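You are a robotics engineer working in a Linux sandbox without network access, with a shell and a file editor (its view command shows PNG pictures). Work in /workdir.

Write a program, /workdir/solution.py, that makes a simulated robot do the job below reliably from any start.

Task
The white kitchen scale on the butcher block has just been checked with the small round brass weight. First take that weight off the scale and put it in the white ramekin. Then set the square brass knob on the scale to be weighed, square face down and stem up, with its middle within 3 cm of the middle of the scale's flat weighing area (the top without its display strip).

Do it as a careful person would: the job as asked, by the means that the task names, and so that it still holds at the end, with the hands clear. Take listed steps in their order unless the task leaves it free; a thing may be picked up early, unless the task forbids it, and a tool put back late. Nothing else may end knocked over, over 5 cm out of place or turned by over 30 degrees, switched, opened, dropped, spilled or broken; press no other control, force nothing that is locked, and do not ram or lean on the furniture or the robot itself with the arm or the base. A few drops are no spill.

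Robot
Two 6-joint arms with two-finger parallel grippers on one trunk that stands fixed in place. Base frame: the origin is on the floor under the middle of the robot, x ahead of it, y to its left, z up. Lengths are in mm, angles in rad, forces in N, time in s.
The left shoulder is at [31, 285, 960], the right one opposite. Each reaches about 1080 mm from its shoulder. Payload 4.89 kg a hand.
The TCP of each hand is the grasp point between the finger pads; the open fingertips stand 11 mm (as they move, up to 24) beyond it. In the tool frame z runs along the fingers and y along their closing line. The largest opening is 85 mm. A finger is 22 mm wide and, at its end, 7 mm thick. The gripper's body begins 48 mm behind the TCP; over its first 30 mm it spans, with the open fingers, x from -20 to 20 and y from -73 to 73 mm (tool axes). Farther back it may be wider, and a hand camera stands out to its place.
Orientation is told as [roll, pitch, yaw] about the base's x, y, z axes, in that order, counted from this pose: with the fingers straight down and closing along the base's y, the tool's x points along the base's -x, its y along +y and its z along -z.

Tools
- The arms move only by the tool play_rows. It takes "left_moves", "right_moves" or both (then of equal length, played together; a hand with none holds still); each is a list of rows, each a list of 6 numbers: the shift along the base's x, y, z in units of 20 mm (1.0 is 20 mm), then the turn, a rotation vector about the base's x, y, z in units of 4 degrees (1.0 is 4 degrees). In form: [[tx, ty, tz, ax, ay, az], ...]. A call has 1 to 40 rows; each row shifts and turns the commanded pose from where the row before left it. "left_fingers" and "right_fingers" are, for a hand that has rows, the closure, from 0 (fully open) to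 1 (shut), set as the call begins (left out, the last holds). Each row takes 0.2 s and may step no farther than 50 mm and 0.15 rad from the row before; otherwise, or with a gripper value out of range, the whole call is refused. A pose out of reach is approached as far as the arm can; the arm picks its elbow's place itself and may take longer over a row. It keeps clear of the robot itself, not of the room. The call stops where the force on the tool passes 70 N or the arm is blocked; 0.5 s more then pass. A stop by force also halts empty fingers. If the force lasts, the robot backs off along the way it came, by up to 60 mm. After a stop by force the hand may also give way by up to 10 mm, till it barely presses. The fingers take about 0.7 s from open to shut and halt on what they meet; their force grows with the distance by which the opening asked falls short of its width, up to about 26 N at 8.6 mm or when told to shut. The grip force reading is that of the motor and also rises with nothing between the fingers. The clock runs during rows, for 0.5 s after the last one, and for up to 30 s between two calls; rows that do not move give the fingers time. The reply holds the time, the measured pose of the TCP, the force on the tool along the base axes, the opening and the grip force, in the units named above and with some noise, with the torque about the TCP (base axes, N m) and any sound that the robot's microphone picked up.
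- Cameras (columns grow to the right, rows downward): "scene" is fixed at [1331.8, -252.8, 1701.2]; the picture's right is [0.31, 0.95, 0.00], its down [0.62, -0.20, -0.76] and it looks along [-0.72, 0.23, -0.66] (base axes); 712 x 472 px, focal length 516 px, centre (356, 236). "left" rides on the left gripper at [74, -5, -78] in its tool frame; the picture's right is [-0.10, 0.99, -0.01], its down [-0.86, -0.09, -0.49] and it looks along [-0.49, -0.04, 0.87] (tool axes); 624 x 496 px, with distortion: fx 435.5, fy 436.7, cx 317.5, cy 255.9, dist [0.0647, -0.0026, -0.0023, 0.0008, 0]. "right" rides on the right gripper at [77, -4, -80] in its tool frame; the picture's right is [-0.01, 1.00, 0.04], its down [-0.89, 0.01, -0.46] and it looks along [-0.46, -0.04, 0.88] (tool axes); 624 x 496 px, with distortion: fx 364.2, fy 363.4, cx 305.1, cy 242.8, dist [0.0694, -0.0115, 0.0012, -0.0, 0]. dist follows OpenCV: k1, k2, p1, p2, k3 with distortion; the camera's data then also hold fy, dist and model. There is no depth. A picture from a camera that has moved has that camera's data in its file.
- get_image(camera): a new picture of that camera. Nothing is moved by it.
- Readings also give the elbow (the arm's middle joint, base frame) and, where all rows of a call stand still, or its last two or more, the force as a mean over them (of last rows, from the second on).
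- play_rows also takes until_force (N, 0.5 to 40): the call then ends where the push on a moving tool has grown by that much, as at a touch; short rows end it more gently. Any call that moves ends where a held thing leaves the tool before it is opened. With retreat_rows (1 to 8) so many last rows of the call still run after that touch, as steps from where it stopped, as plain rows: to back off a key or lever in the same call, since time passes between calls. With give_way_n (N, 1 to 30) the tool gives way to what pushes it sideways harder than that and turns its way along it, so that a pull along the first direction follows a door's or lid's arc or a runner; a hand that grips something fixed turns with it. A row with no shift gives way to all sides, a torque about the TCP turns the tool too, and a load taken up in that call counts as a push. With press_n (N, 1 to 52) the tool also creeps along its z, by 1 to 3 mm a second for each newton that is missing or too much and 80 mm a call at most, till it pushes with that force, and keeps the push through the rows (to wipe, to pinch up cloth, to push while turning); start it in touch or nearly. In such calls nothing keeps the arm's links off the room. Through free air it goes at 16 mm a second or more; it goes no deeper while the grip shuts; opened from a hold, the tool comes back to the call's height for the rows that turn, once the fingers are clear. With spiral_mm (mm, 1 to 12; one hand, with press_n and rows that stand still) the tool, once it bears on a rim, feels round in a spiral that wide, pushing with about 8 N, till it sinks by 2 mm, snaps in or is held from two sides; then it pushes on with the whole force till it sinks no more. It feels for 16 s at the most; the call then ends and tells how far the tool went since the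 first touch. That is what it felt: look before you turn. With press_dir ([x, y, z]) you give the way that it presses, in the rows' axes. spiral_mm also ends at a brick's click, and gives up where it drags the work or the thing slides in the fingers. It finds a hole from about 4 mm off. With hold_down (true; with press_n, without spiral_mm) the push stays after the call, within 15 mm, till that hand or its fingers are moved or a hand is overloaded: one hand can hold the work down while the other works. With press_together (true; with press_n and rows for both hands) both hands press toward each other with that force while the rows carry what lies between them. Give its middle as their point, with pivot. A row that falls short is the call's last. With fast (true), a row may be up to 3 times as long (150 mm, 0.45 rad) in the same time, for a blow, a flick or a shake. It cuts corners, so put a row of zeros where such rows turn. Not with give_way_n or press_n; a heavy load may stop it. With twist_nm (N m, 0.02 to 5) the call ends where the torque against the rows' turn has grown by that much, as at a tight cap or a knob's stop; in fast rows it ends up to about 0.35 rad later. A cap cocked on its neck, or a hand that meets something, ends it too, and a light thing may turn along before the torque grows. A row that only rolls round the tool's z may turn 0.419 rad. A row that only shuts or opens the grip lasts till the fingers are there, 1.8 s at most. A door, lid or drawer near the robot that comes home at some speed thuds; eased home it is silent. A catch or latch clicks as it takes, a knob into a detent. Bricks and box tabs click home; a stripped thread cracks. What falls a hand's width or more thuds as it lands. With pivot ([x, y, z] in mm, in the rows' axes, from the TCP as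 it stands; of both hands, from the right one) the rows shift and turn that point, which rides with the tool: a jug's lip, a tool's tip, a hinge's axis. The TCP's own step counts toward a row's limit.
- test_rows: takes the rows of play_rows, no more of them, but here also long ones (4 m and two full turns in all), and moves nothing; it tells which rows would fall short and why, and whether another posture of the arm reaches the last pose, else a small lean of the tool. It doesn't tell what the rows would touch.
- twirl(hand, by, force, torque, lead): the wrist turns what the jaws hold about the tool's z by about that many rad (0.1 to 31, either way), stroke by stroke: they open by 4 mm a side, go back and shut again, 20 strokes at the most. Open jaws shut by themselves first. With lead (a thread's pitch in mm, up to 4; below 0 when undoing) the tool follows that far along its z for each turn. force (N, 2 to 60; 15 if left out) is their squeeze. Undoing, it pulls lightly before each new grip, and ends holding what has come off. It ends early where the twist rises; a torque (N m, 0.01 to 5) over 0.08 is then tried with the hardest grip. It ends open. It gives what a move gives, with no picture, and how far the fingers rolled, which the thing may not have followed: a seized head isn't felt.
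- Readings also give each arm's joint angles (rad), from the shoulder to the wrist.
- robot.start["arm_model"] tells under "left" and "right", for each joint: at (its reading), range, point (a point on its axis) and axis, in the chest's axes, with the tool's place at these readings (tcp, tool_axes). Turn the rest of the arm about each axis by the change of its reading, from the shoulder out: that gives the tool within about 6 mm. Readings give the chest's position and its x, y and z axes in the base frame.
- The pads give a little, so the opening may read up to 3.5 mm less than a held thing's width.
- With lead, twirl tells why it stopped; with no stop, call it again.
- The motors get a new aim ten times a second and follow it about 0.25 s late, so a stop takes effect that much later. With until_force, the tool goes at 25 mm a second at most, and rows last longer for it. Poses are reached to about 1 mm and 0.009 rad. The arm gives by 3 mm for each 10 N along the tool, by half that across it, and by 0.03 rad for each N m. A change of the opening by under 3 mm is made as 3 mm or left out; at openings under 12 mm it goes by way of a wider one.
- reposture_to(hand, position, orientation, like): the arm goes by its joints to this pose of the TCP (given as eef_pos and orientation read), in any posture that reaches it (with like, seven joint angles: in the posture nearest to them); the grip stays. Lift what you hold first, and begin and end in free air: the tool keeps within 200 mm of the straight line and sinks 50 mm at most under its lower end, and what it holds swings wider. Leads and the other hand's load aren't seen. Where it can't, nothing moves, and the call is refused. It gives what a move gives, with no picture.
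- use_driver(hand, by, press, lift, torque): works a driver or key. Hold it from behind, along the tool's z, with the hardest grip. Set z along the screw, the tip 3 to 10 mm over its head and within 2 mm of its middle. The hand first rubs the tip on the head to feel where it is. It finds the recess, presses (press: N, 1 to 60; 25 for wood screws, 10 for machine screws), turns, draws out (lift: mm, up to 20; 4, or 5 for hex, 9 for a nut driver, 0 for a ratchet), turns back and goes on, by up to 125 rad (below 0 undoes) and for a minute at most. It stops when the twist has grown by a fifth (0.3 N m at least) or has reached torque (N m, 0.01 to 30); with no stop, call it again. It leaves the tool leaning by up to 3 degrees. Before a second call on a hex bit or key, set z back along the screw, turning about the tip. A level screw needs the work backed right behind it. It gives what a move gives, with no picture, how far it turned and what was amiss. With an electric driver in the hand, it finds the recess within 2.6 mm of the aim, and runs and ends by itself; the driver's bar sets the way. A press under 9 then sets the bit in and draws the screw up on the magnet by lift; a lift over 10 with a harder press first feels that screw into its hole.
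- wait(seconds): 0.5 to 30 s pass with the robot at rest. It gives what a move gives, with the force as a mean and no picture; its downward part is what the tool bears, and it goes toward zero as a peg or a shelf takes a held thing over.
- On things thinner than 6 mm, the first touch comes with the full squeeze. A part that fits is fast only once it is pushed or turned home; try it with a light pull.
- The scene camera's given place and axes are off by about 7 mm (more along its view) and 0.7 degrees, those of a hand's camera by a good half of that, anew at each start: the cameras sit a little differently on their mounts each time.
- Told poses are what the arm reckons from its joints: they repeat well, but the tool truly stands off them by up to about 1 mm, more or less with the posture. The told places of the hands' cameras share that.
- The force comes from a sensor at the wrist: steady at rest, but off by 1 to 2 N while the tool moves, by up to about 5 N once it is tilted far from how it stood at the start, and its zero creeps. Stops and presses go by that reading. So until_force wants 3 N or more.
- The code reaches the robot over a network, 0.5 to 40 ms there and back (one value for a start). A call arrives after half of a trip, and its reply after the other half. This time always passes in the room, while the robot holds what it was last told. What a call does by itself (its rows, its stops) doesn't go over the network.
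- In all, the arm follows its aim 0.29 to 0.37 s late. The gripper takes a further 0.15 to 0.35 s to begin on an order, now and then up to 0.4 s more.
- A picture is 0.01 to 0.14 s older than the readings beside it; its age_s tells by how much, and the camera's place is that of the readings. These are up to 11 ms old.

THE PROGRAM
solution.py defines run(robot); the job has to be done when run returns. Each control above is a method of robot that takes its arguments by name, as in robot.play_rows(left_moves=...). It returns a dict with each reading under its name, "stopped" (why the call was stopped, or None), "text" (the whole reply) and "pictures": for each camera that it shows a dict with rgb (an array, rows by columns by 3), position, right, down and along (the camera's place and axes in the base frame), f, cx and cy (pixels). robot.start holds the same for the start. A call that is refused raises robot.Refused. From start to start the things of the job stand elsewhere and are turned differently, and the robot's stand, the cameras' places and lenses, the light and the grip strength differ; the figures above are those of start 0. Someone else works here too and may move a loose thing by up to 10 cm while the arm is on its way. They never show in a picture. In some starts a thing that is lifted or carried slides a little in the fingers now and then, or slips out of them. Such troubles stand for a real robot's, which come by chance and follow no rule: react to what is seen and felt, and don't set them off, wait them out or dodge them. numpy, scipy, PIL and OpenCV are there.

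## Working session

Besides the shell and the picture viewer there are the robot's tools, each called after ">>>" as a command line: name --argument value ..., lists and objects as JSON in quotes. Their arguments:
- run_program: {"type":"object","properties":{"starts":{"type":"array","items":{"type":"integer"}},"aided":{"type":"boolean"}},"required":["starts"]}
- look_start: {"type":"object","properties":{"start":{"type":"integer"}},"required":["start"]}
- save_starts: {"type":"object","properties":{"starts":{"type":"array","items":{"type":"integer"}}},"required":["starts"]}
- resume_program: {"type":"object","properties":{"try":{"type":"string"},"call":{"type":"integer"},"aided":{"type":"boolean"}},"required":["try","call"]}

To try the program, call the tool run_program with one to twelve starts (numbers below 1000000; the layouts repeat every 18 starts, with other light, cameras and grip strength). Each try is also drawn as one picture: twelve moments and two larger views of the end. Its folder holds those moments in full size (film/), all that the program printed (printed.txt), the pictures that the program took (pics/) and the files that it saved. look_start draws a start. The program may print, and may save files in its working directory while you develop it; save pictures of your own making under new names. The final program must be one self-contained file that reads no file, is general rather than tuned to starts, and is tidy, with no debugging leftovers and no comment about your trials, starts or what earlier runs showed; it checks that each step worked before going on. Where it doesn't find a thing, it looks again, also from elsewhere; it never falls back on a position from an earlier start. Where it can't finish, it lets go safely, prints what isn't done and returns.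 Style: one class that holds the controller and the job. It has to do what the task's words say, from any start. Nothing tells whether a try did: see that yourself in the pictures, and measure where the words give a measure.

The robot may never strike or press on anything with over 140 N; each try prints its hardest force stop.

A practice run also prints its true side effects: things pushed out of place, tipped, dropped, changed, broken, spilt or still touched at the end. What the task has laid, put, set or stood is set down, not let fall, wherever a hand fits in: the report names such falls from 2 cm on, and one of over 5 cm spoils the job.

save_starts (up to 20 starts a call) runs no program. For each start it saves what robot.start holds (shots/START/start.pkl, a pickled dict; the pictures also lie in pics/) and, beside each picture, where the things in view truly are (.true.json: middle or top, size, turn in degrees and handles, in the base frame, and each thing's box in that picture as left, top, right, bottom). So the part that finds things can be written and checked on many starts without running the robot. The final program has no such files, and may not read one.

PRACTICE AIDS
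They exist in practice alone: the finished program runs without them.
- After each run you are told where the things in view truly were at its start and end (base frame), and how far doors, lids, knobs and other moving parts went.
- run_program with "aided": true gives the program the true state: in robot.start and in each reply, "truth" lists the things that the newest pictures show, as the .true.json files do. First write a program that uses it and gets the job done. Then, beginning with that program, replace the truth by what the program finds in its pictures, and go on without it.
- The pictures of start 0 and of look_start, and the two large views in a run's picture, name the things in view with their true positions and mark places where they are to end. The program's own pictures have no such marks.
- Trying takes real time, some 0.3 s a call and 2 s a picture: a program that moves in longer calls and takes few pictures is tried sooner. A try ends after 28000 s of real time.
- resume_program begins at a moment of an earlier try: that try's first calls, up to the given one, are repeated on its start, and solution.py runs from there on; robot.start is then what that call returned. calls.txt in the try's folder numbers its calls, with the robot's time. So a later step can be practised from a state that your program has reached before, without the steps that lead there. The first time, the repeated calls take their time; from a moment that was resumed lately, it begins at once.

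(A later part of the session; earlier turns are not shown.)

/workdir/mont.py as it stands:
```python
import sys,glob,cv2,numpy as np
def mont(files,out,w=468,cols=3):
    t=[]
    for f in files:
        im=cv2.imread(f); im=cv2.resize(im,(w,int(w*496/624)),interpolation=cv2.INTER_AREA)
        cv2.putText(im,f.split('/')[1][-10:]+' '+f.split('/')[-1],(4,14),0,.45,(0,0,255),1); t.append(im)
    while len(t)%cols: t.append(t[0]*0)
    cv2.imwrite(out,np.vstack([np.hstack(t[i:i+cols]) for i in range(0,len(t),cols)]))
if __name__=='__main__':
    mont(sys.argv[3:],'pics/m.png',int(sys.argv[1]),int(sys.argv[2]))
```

View /workdir/pics/m.png

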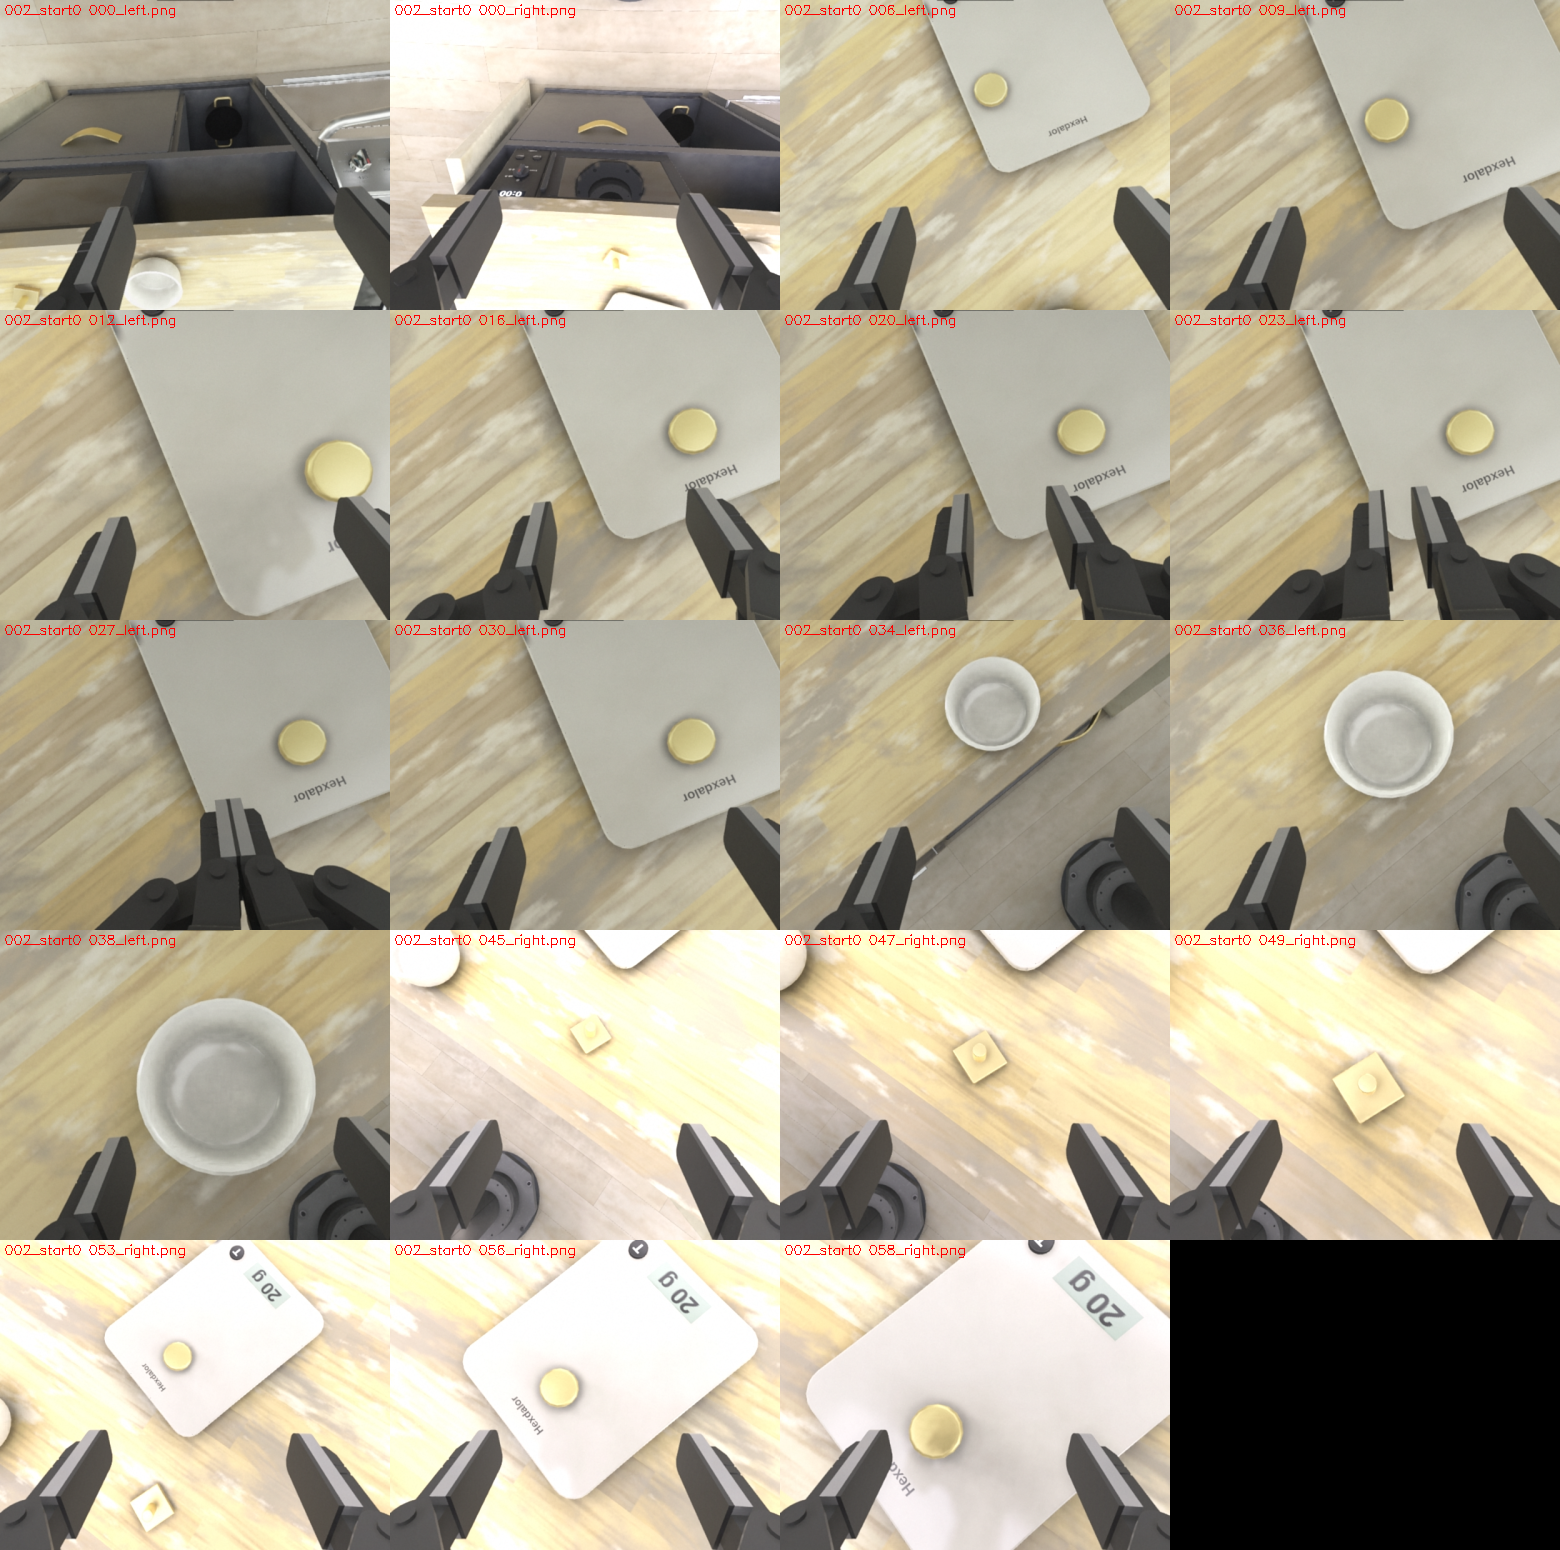

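View /workdir/runs/002_start0/film.png

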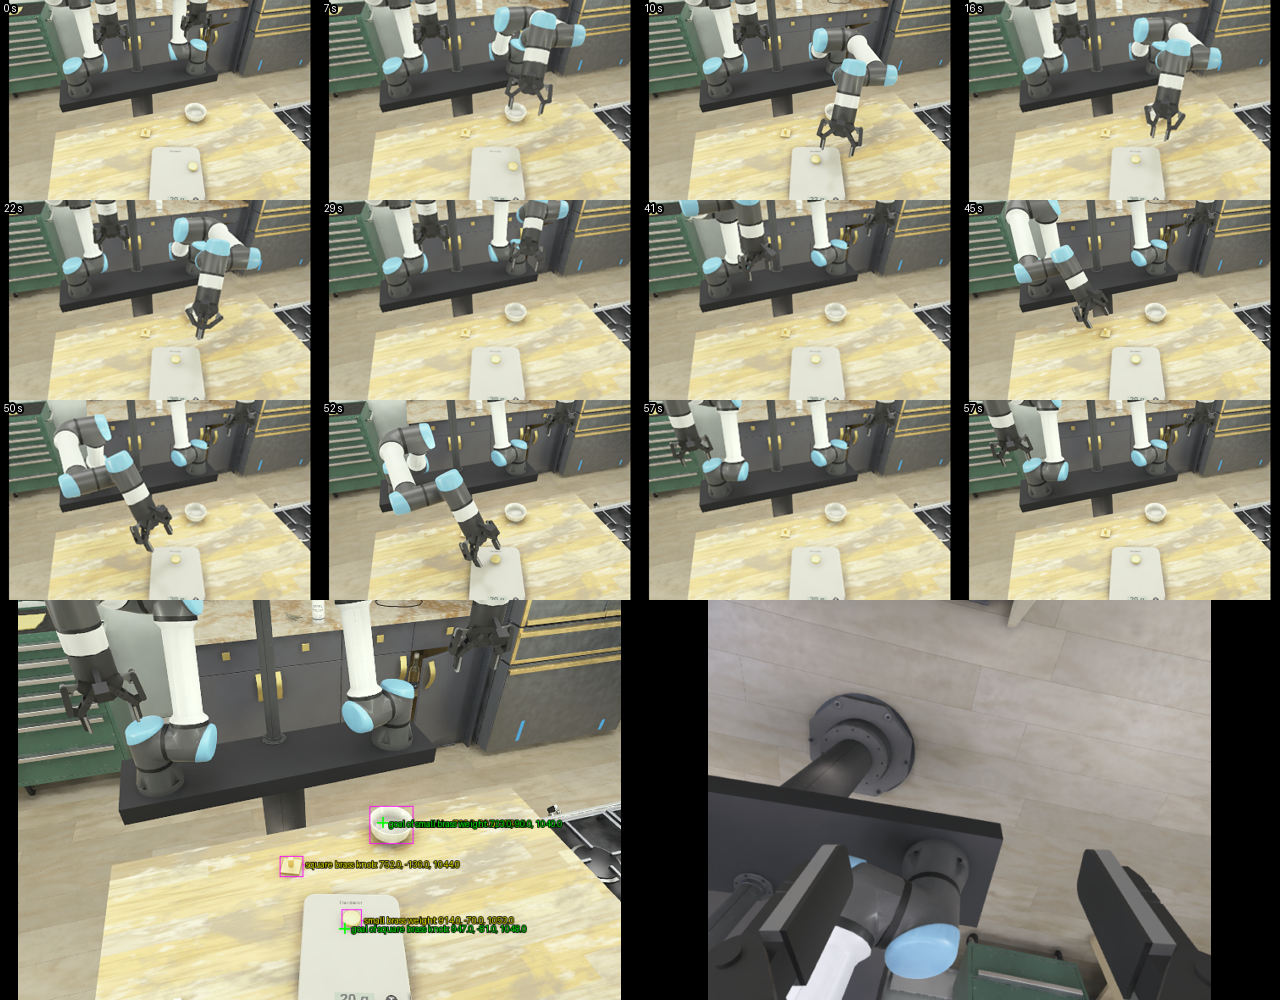

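```bash
cd /workdir; cat > solution.py <<'E'
import numpy as np, pickle
from scipy.spatial.transform import Rotation as Rot
R0=np.diag([-1.,1,-1])
def rot(v): return Rot.from_rotvec(v).as_matrix()
def att(yaw,tilt): return rot([0,0,yaw])@rot([0,tilt,0])@R0
def tip(w): return np.sqrt(57.5**2-(w/2-5.7)**2)-33
def run(robot):
    st=robot.start; last=st; log=[]
    T={x['name']:x for x in st['truth']}
    cur={h:[np.array(st[h+'_eef_pos']),0.,0.] for h in ('left','right')}
    def move(h,p,yaw,tilt,step=40,**kw):
        nonlocal last
        p0,y0,t0=cur[h]; p0=np.array(last[h+'_eef_pos'])
        n=int(max(np.linalg.norm(p-p0)/step,np.hypot(yaw-y0,tilt-t0)/.13))+1
        rows=[];Rp=Rot.from_euler('xyz',last[h+'_orientation']).as_matrix()@R0
        for i in range(1,n+1):
            R=att(y0+(yaw-y0)*i/n,t0+(tilt-t0)*i/n)
            rows.append(list((p-p0)/n/20)+list(np.degrees(Rot.from_matrix(R@Rp.T).as_rotvec())/4));Rp=R
        rows.append([0]*6)
        last=robot.play_rows(**{h+'_moves':rows},**kw)
        cur[h]=[p,yaw,tilt]
    def snap(c,tag):
        r=robot.get_image(camera=c); r['tag']=tag; log.append(r)
        T.update({x['name']:x for x in r['truth']})
    def low(h):
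        R=Rot.from_euler('xyz',last[h+'_orientation']).as_matrix()@R0
        return last[h+'_eef_pos'][2]+R[2,2]*tip(last[h+'_opening'])-11*abs(R[2,0])
    h='left';sg=1;b=np.array([60,420])
    p=np.array(T['ramekin']['centre']);z0=T['ramekin']['foot_top_z'][0]
    az=np.arctan2(p[1]-b[1],p[0]-b[0]); yaw=az+sg*np.radians(170); u=-np.array([np.cos(yaw),np.sin(yaw),0])
    move(h,np.r_[b+600*np.array([np.cos(az),np.sin(az)]),1250],yaw,0)
    for c in (.1,.2,.3,.4,.5,.55,.6,.7,.8,.9):
        last=robot.play_rows(left_moves=[[0]*6],left_fingers=c); o=last['left_opening']; t=last['clock']; last=robot.wait(seconds=.5); print(c,o,last['left_opening'],last['left_grip_force'],t)
    for tl,c,fw in ((0,.63,0),(0,.55,0),(15,.63,5),(15,.55,5),(30,.63,15),(30,.55,15),(0,.63,-100),(30,.4,-100)):
        p=np.array(T['ramekin']['centre']);p[2]=z0
        t=np.radians(tl);R=att(yaw,t)
        g=p+u*fw*(fw>0)+np.array([100,-50,0])*(fw<0)-R[:,2]*23+[0,0,11*np.sin(t)]
        move(h,g+[0,0,80],yaw,t,left_fingers=c)
        move(h,g+[0,0,28],yaw,t,step=10)
        f0=last['left_contact_force']
        move(h,g+[0,0,-5],yaw,t,step=1,until_force=4)
        print(tl,c,fw,'open',last['left_opening'],'low',round(low(h)-z0,1),last['stopped'],f0,last['left_contact_force'],last['left_torque'])
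        snap(h,(tl,c)); print('   ',T['ramekin']['centre'],T['ramekin']['tilt'])
        if fw<0 and tl==0: print(last['text'])
        move(h,g+[0,0,80],yaw,t,step=10)
    move(h,np.array([450,sg*420,1250.]),sg*np.radians(170),0)
    h='right';sg=-1;b=np.array([60,-420])
    for n in ('square brass knob','small brass weight'):
        p=np.array(T[n]['centre'])
        az=np.arctan2(p[1]-b[1],p[0]-b[0])
        move(h,p+[-60,0,150],az,0);snap(h,n)
        for d in (70,45):
            p=np.array(T[n]['centre'])
            move(h,p-att(az,-.35)[:,2]*d,az,-.35);snap(h,n)
        snap('scene',n)
        move(h,p+[-60,0,150],az,0)
    pickle.dump(log,open('log.pkl','wb'))
E
```

```text
(no output)
```

>>> run_program --starts '[4]' --aided true

```text
start 4: the program ran to its end; ended at 144 s after 78 calls; force stops 0; side effects: none; picture: runs/003_start4/film.png
truly, at the start (base frame, mm): small brass weight middle [683.0, -83.0, 1044.0], turned -1.0 degrees; ramekin middle [709.0, 276.0, 1041.0], turned 86.0 degrees; square brass knob middle [679.0, -418.0, 1035.0], turned 24.0 degrees; kitchen scale pan top [755.0, -65.0, 1039.0], turned 71.0 degrees
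truly, at the end (base frame, mm): small brass weight middle [683.0, -83.0, 1044.0], turned -1.0 degrees; ramekin middle [709.0, 277.0, 1041.0], turned 86.0 degrees; square brass knob middle [679.0, -418.0, 1035.0], turned 24.0 degrees; kitchen scale pan top [755.0, -65.0, 1039.0], turned 71.0 degrees; kitchen scale middle [772.0, -71.0, 1030.0], turned 71.0 degrees; kitchen scale tare button middle [871.0, -47.0, 1040.0], slid to -0.0 (shut 0.0, open 2.0); microwave door middle [626.0, -165.0, 854.0], turned to 0.0 degrees (shut 0.0, open 88.0); hex nut middle [761.0, -367.0, 1024.0], turned 34.0 degrees; right rear burner knob middle [618.0, 533.0, 867.0], turned to -0.0 degrees (shut 0.0, open 160.0)
truly, parts that move: right front burner knob turns from 0 (shut) to 160 (open) degrees: -0 at the start, -0 to -0 on the way, -0 at the end; kitchen scale tare button slides from 0 (shut) to 2 (open) mm: -0 at the start, -0 to -0 on the way, -0 at the end; right rear burner knob turns from 0 (shut) to 160 (open) degrees: -0 at the start, -0 to -0 on the way, -0 at the end; middle burner knob turns from 0 (shut) to 160 (open) degrees: -0 at the start, -0 to -0 on the way, -0 at the end; microwave time dial turns from 0 (shut) to 240 (open) degrees: -0 at the start, -0 to -0 on the way, -0 at the end; microwave start button slides from 0 (shut) to 2 (open) mm: -0 at the start, -0 to -0 on the way, -0 at the end; microwave stop button slides from 0 (shut) to 2 (open) mm: -0 at the start, -0 to -0 on the way, -0 at the end; microwave door turns from 0 (shut) to 88 (open) degrees: 0 at the start, 0 to 0 on the way, 0 at the end
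n the tool changed by as much as was asked; the commanded pose now lies on the row's line, as far along as the tool got [-0.3, 0.1, 0.1] [-0.2, -0.3, 1.1] [0.03, -0.01, 0.02]
    [709.0, 276.0, 1041.0] 0
15 0.55 5 open 38.4 low 6.0 stopped in row 26 (left hand): the force on the tool changed by as much as was asked; the commanded pose now lies on the row's line, as far along as the tool got [-0.2, -0.4, 0.0] [-0.2, -0.1, 0.5] [-0.02, -0.02, 0.01]
    [709.0, 276.0, 1041.0] 0
30 0.63 15 open 31.6 low 6.2 stopped in row 25 (left hand): the force on the tool changed by as much as was asked; the commanded pose now lies on the row's line, as far along as the tool got [-0.6, 0.2, 0.0] [-0.6, 0.3, 1.1] [-0.09, -0.12, 0.02]
    [709.0, 276.0, 1041.0] 0
30 0.55 15 open 38.4 low 6.2 stopped in row 26 (left hand): the force on the tool changed by as much as was asked; the commanded pose now lies on the row's line, as far along as the tool got [-0.6, -0.1, 0.0] [-0.1, 0.3, 0.6] [-0.09, -0.06, 0.0]
    [709.0, 277.0, 1041.0] 0
0 0.63 -100 open 31.6 low -0.5 stopped in row 32 (left hand): the force on the tool changed by as much as was asked; the commanded pose now lies on the row's line, as far along as the tool got [0.2, -0.3, 0.1] [0.1, 0.0, 0.8] [0.01, 0.03, 0.01]
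    [709.0, 277.0, 1041.0] 0
clock: 110.1
left_eef_pos: [809.4, 227.4, 1044.1]
left_orientation: [0.0, 0.0, 2.752]
left_contact_force: [0.1, 0.0, 0.8]
left_torque: [0.01, 0.03, 0.01]
left_opening: 31.6
left_grip_force: 0.1
left_joint angles: [0.079, 0.688, 0.0, 0.888, 1.578, 1.571, 2.831]
left_elbow: [328.9, 391.8, 1288.0]
right_eef_pos: [323.7, -213.4, 1354.2]
right_orientation: [0.002, 0.0, 0.0]
right_contact_force: [-0.2, -0.5, 0.0]
right_torque: [0.08, -0.04, -0.02]
right_opening: 85.2
right_grip_force: 0.1
right_joint angles: [0.253, -0.269, 0.0, 1.225, 0.955, 1.569, 0.253]
right_elbow: [-50.8, -440.9, 1370.0]
left joints allow a turn about the tool's z of: [5.76, -0.175]
chest position: [0.0, -0.1, 960.2]
chest axes: [[1.0, 0.0, 0.0], [0.0, 1.0, 0.0], [0.0, 0.0, 1.0]]
stopped in row 32 (left hand): the force on the tool changed by as much as was asked; the commanded pose now lies on the row's line, as far along as the tool got
30 0.4 -100 open 51.7 low -0.6 stopped in row 35 (left hand): the force on the tool changed by as much as was asked; the commanded pose now lies on the row's line, as far along as the tool got [-0.8, 0.0, 0.0] [-0.2, 0.2, 0.6] [-0.03, -0.08, -0.03]
    [709.0, 277.0, 1041.0] 0
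```

>>> save_starts --starts '[18,19,20,21,22,23,24,25,26,27,28,29,30,31,32,33,34,35]'

```text
shots/18: start.pkl, pics/000_scene.true.json, pics/000_right.true.json, pics/000_left.true.json
shots/19: start.pkl, pics/000_scene.true.json, pics/000_right.true.json, pics/000_left.true.json
shots/20: start.pkl, pics/000_scene.true.json, pics/000_right.true.json, pics/000_left.true.json
shots/21: start.pkl, pics/000_scene.true.json, pics/000_right.true.json, pics/000_left.true.json
shots/22: start.pkl, pics/000_scene.true.json, pics/000_right.true.json, pics/000_left.true.json
shots/23: start.pkl, pics/000_scene.true.json, pics/000_right.true.json, pics/000_left.true.json
shots/24: start.pkl, pics/000_scene.true.json, pics/000_right.true.json, pics/000_left.true.json
shots/25: start.pkl, pics/000_scene.true.json, pics/000_right.true.json, pics/000_left.true.json
shots/26: start.pkl, pics/000_scene.true.json, pics/000_right.true.json, pics/000_left.true.json
shots/27: start.pkl, pics/000_scene.true.json, pics/000_right.true.json, pics/000_left.true.json
shots/28: start.pkl, pics/000_scene.true.json, pics/000_right.true.json, pics/000_left.true.json
shots/29: start.pkl, pics/000_scene.true.json, pics/000_right.true.json, pics/000_left.true.json
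shots/30: start.pkl, pics/000_scene.true.json, pics/000_right.true.json, pics/000_left.true.json
shots/31: start.pkl, pics/000_scene.true.json, pics/000_right.true.json, pics/000_left.true.json
shots/32: start.pkl, pics/000_scene.true.json, pics/000_right.true.json, pics/000_left.true.json
shots/33: start.pkl, pics/000_scene.true.json, pics/000_right.true.json, pics/000_left.true.json
shots/34: start.pkl, pics/000_scene.true.json, pics/000_right.true.json, pics/000_left.true.json
shots/35: start.pkl, pics/000_scene.true.json, pics/000_right.true.json, pics/000_left.true.json
```

>>> save_starts --starts '[36,37,38,39,40,41,42,43,44,45,46,47,48,49,50,51,52,53]'

```text
shots/36: start.pkl, pics/000_scene.true.json, pics/000_right.true.json, pics/000_left.true.json
shots/37: start.pkl, pics/000_scene.true.json, pics/000_right.true.json, pics/000_left.true.json
shots/38: start.pkl, pics/000_scene.true.json, pics/000_right.true.json, pics/000_left.true.json
shots/39: start.pkl, pics/000_scene.true.json, pics/000_right.true.json, pics/000_left.true.json
shots/40: start.pkl, pics/000_scene.true.json, pics/000_right.true.json, pics/000_left.true.json
shots/41: start.pkl, pics/000_scene.true.json, pics/000_right.true.json, pics/000_left.true.json
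shots/42: start.pkl, pics/000_scene.true.json, pics/000_right.true.json, pics/000_left.true.json
shots/43: start.pkl, pics/000_scene.true.json, pics/000_right.true.json, pics/000_left.true.json
shots/44: start.pkl, pics/000_scene.true.json, pics/000_right.true.json, pics/000_left.true.json
shots/45: start.pkl, pics/000_scene.true.json, pics/000_right.true.json, pics/000_left.true.json
shots/46: start.pkl, pics/000_scene.true.json, pics/000_right.true.json, pics/000_left.true.json
shots/47: start.pkl, pics/000_scene.true.json, pics/000_right.true.json, pics/000_left.true.json
shots/48: start.pkl, pics/000_scene.true.json, pics/000_right.true.json, pics/000_left.true.json
shots/49: start.pkl, pics/000_scene.true.json, pics/000_right.true.json, pics/000_left.true.json
shots/50: start.pkl, pics/000_scene.true.json, pics/000_right.true.json, pics/000_left.true.json
shots/51: start.pkl, pics/000_scene.true.json, pics/000_right.true.json, pics/000_left.true.json
shots/52: start.pkl, pics/000_scene.true.json, pics/000_right.true.json, pics/000_left.true.json
shots/53: start.pkl, pics/000_scene.true.json, pics/000_right.true.json, pics/000_left.true.json
```

>>> save_starts --starts '[54,55,56,57,58,59,60,61,62,63,64,65,66,67,68,69,70,71]'

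```text
shots/54: start.pkl, pics/000_scene.true.json, pics/000_right.true.json, pics/000_left.true.json
shots/55: start.pkl, pics/000_scene.true.json, pics/000_right.true.json, pics/000_left.true.json
shots/56: start.pkl, pics/000_scene.true.json, pics/000_right.true.json, pics/000_left.true.json
shots/57: start.pkl, pics/000_scene.true.json, pics/000_right.true.json, pics/000_left.true.json
shots/58: start.pkl, pics/000_scene.true.json, pics/000_right.true.json, pics/000_left.true.json
shots/59: start.pkl, pics/000_scene.true.json, pics/000_right.true.json, pics/000_left.true.json
shots/60: start.pkl, pics/000_scene.true.json, pics/000_right.true.json, pics/000_left.true.json
shots/61: start.pkl, pics/000_scene.true.json, pics/000_right.true.json, pics/000_left.true.json
shots/62: start.pkl, pics/000_scene.true.json, pics/000_right.true.json, pics/000_left.true.json
shots/63: start.pkl, pics/000_scene.true.json, pics/000_right.true.json, pics/000_left.true.json
shots/64: start.pkl, pics/000_scene.true.json, pics/000_right.true.json, pics/000_left.true.json
shots/65: start.pkl, pics/000_scene.true.json, pics/000_right.true.json, pics/000_left.true.json
shots/66: start.pkl, pics/000_scene.true.json, pics/000_right.true.json, pics/000_left.true.json
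shots/67: start.pkl, pics/000_scene.true.json, pics/000_right.true.json, pics/000_left.true.json
shots/68: start.pkl, pics/000_scene.true.json, pics/000_right.true.json, pics/000_left.true.json
shots/69: start.pkl, pics/000_scene.true.json, pics/000_right.true.json, pics/000_left.true.json
shots/70: start.pkl, pics/000_scene.true.json, pics/000_right.true.json, pics/000_left.true.json
shots/71: start.pkl, pics/000_scene.true.json, pics/000_right.true.json, pics/000_left.true.json
```

```bash
cd /workdir; head -18 runs/003_start4/printed.txt | cut -c1-70; python mont.py 520 3 $(ls runs/003_start4/pics/*.png | tail -15 | grep -v XX| sed -n '1p;4p;5p;8,15p')
```

```text
0.1 76.3 76.3 0.0 6.6
0.2 68.3 68.3 0.1 8.9
0.3 59.2 59.2 0.0 11.2
0.4 51.2 51.2 0.2 13.5
0.5 42.3 42.3 0.1 15.8
0.55 38.4 38.4 0.1 18.4
0.6 34.3 34.3 0.0 20.5
0.7 25.2 25.2 0.0 22.8
0.8 17.2 17.2 0.0 25.1
0.9 8.3 8.3 0.0 27.3
0 0.63 0 open 31.6 low 6.3 stopped in row 25 (left hand): the force on
    [709.0, 276.0, 1041.0] 0
0 0.55 0 open 38.4 low 6.6 stopped in row 26 (left hand): the force on
    [709.0, 276.0, 1041.0] 0
15 0.63 5 open 31.6 low 6.2 stopped in row 25 (left hand): the force o
    [709.0, 276.0, 1041.0] 0
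15 0.55 5 open 38.4 low 6.0 stopped in row 26 (left hand): the force o
    [709.0, 276.0, 1041.0] 0
```

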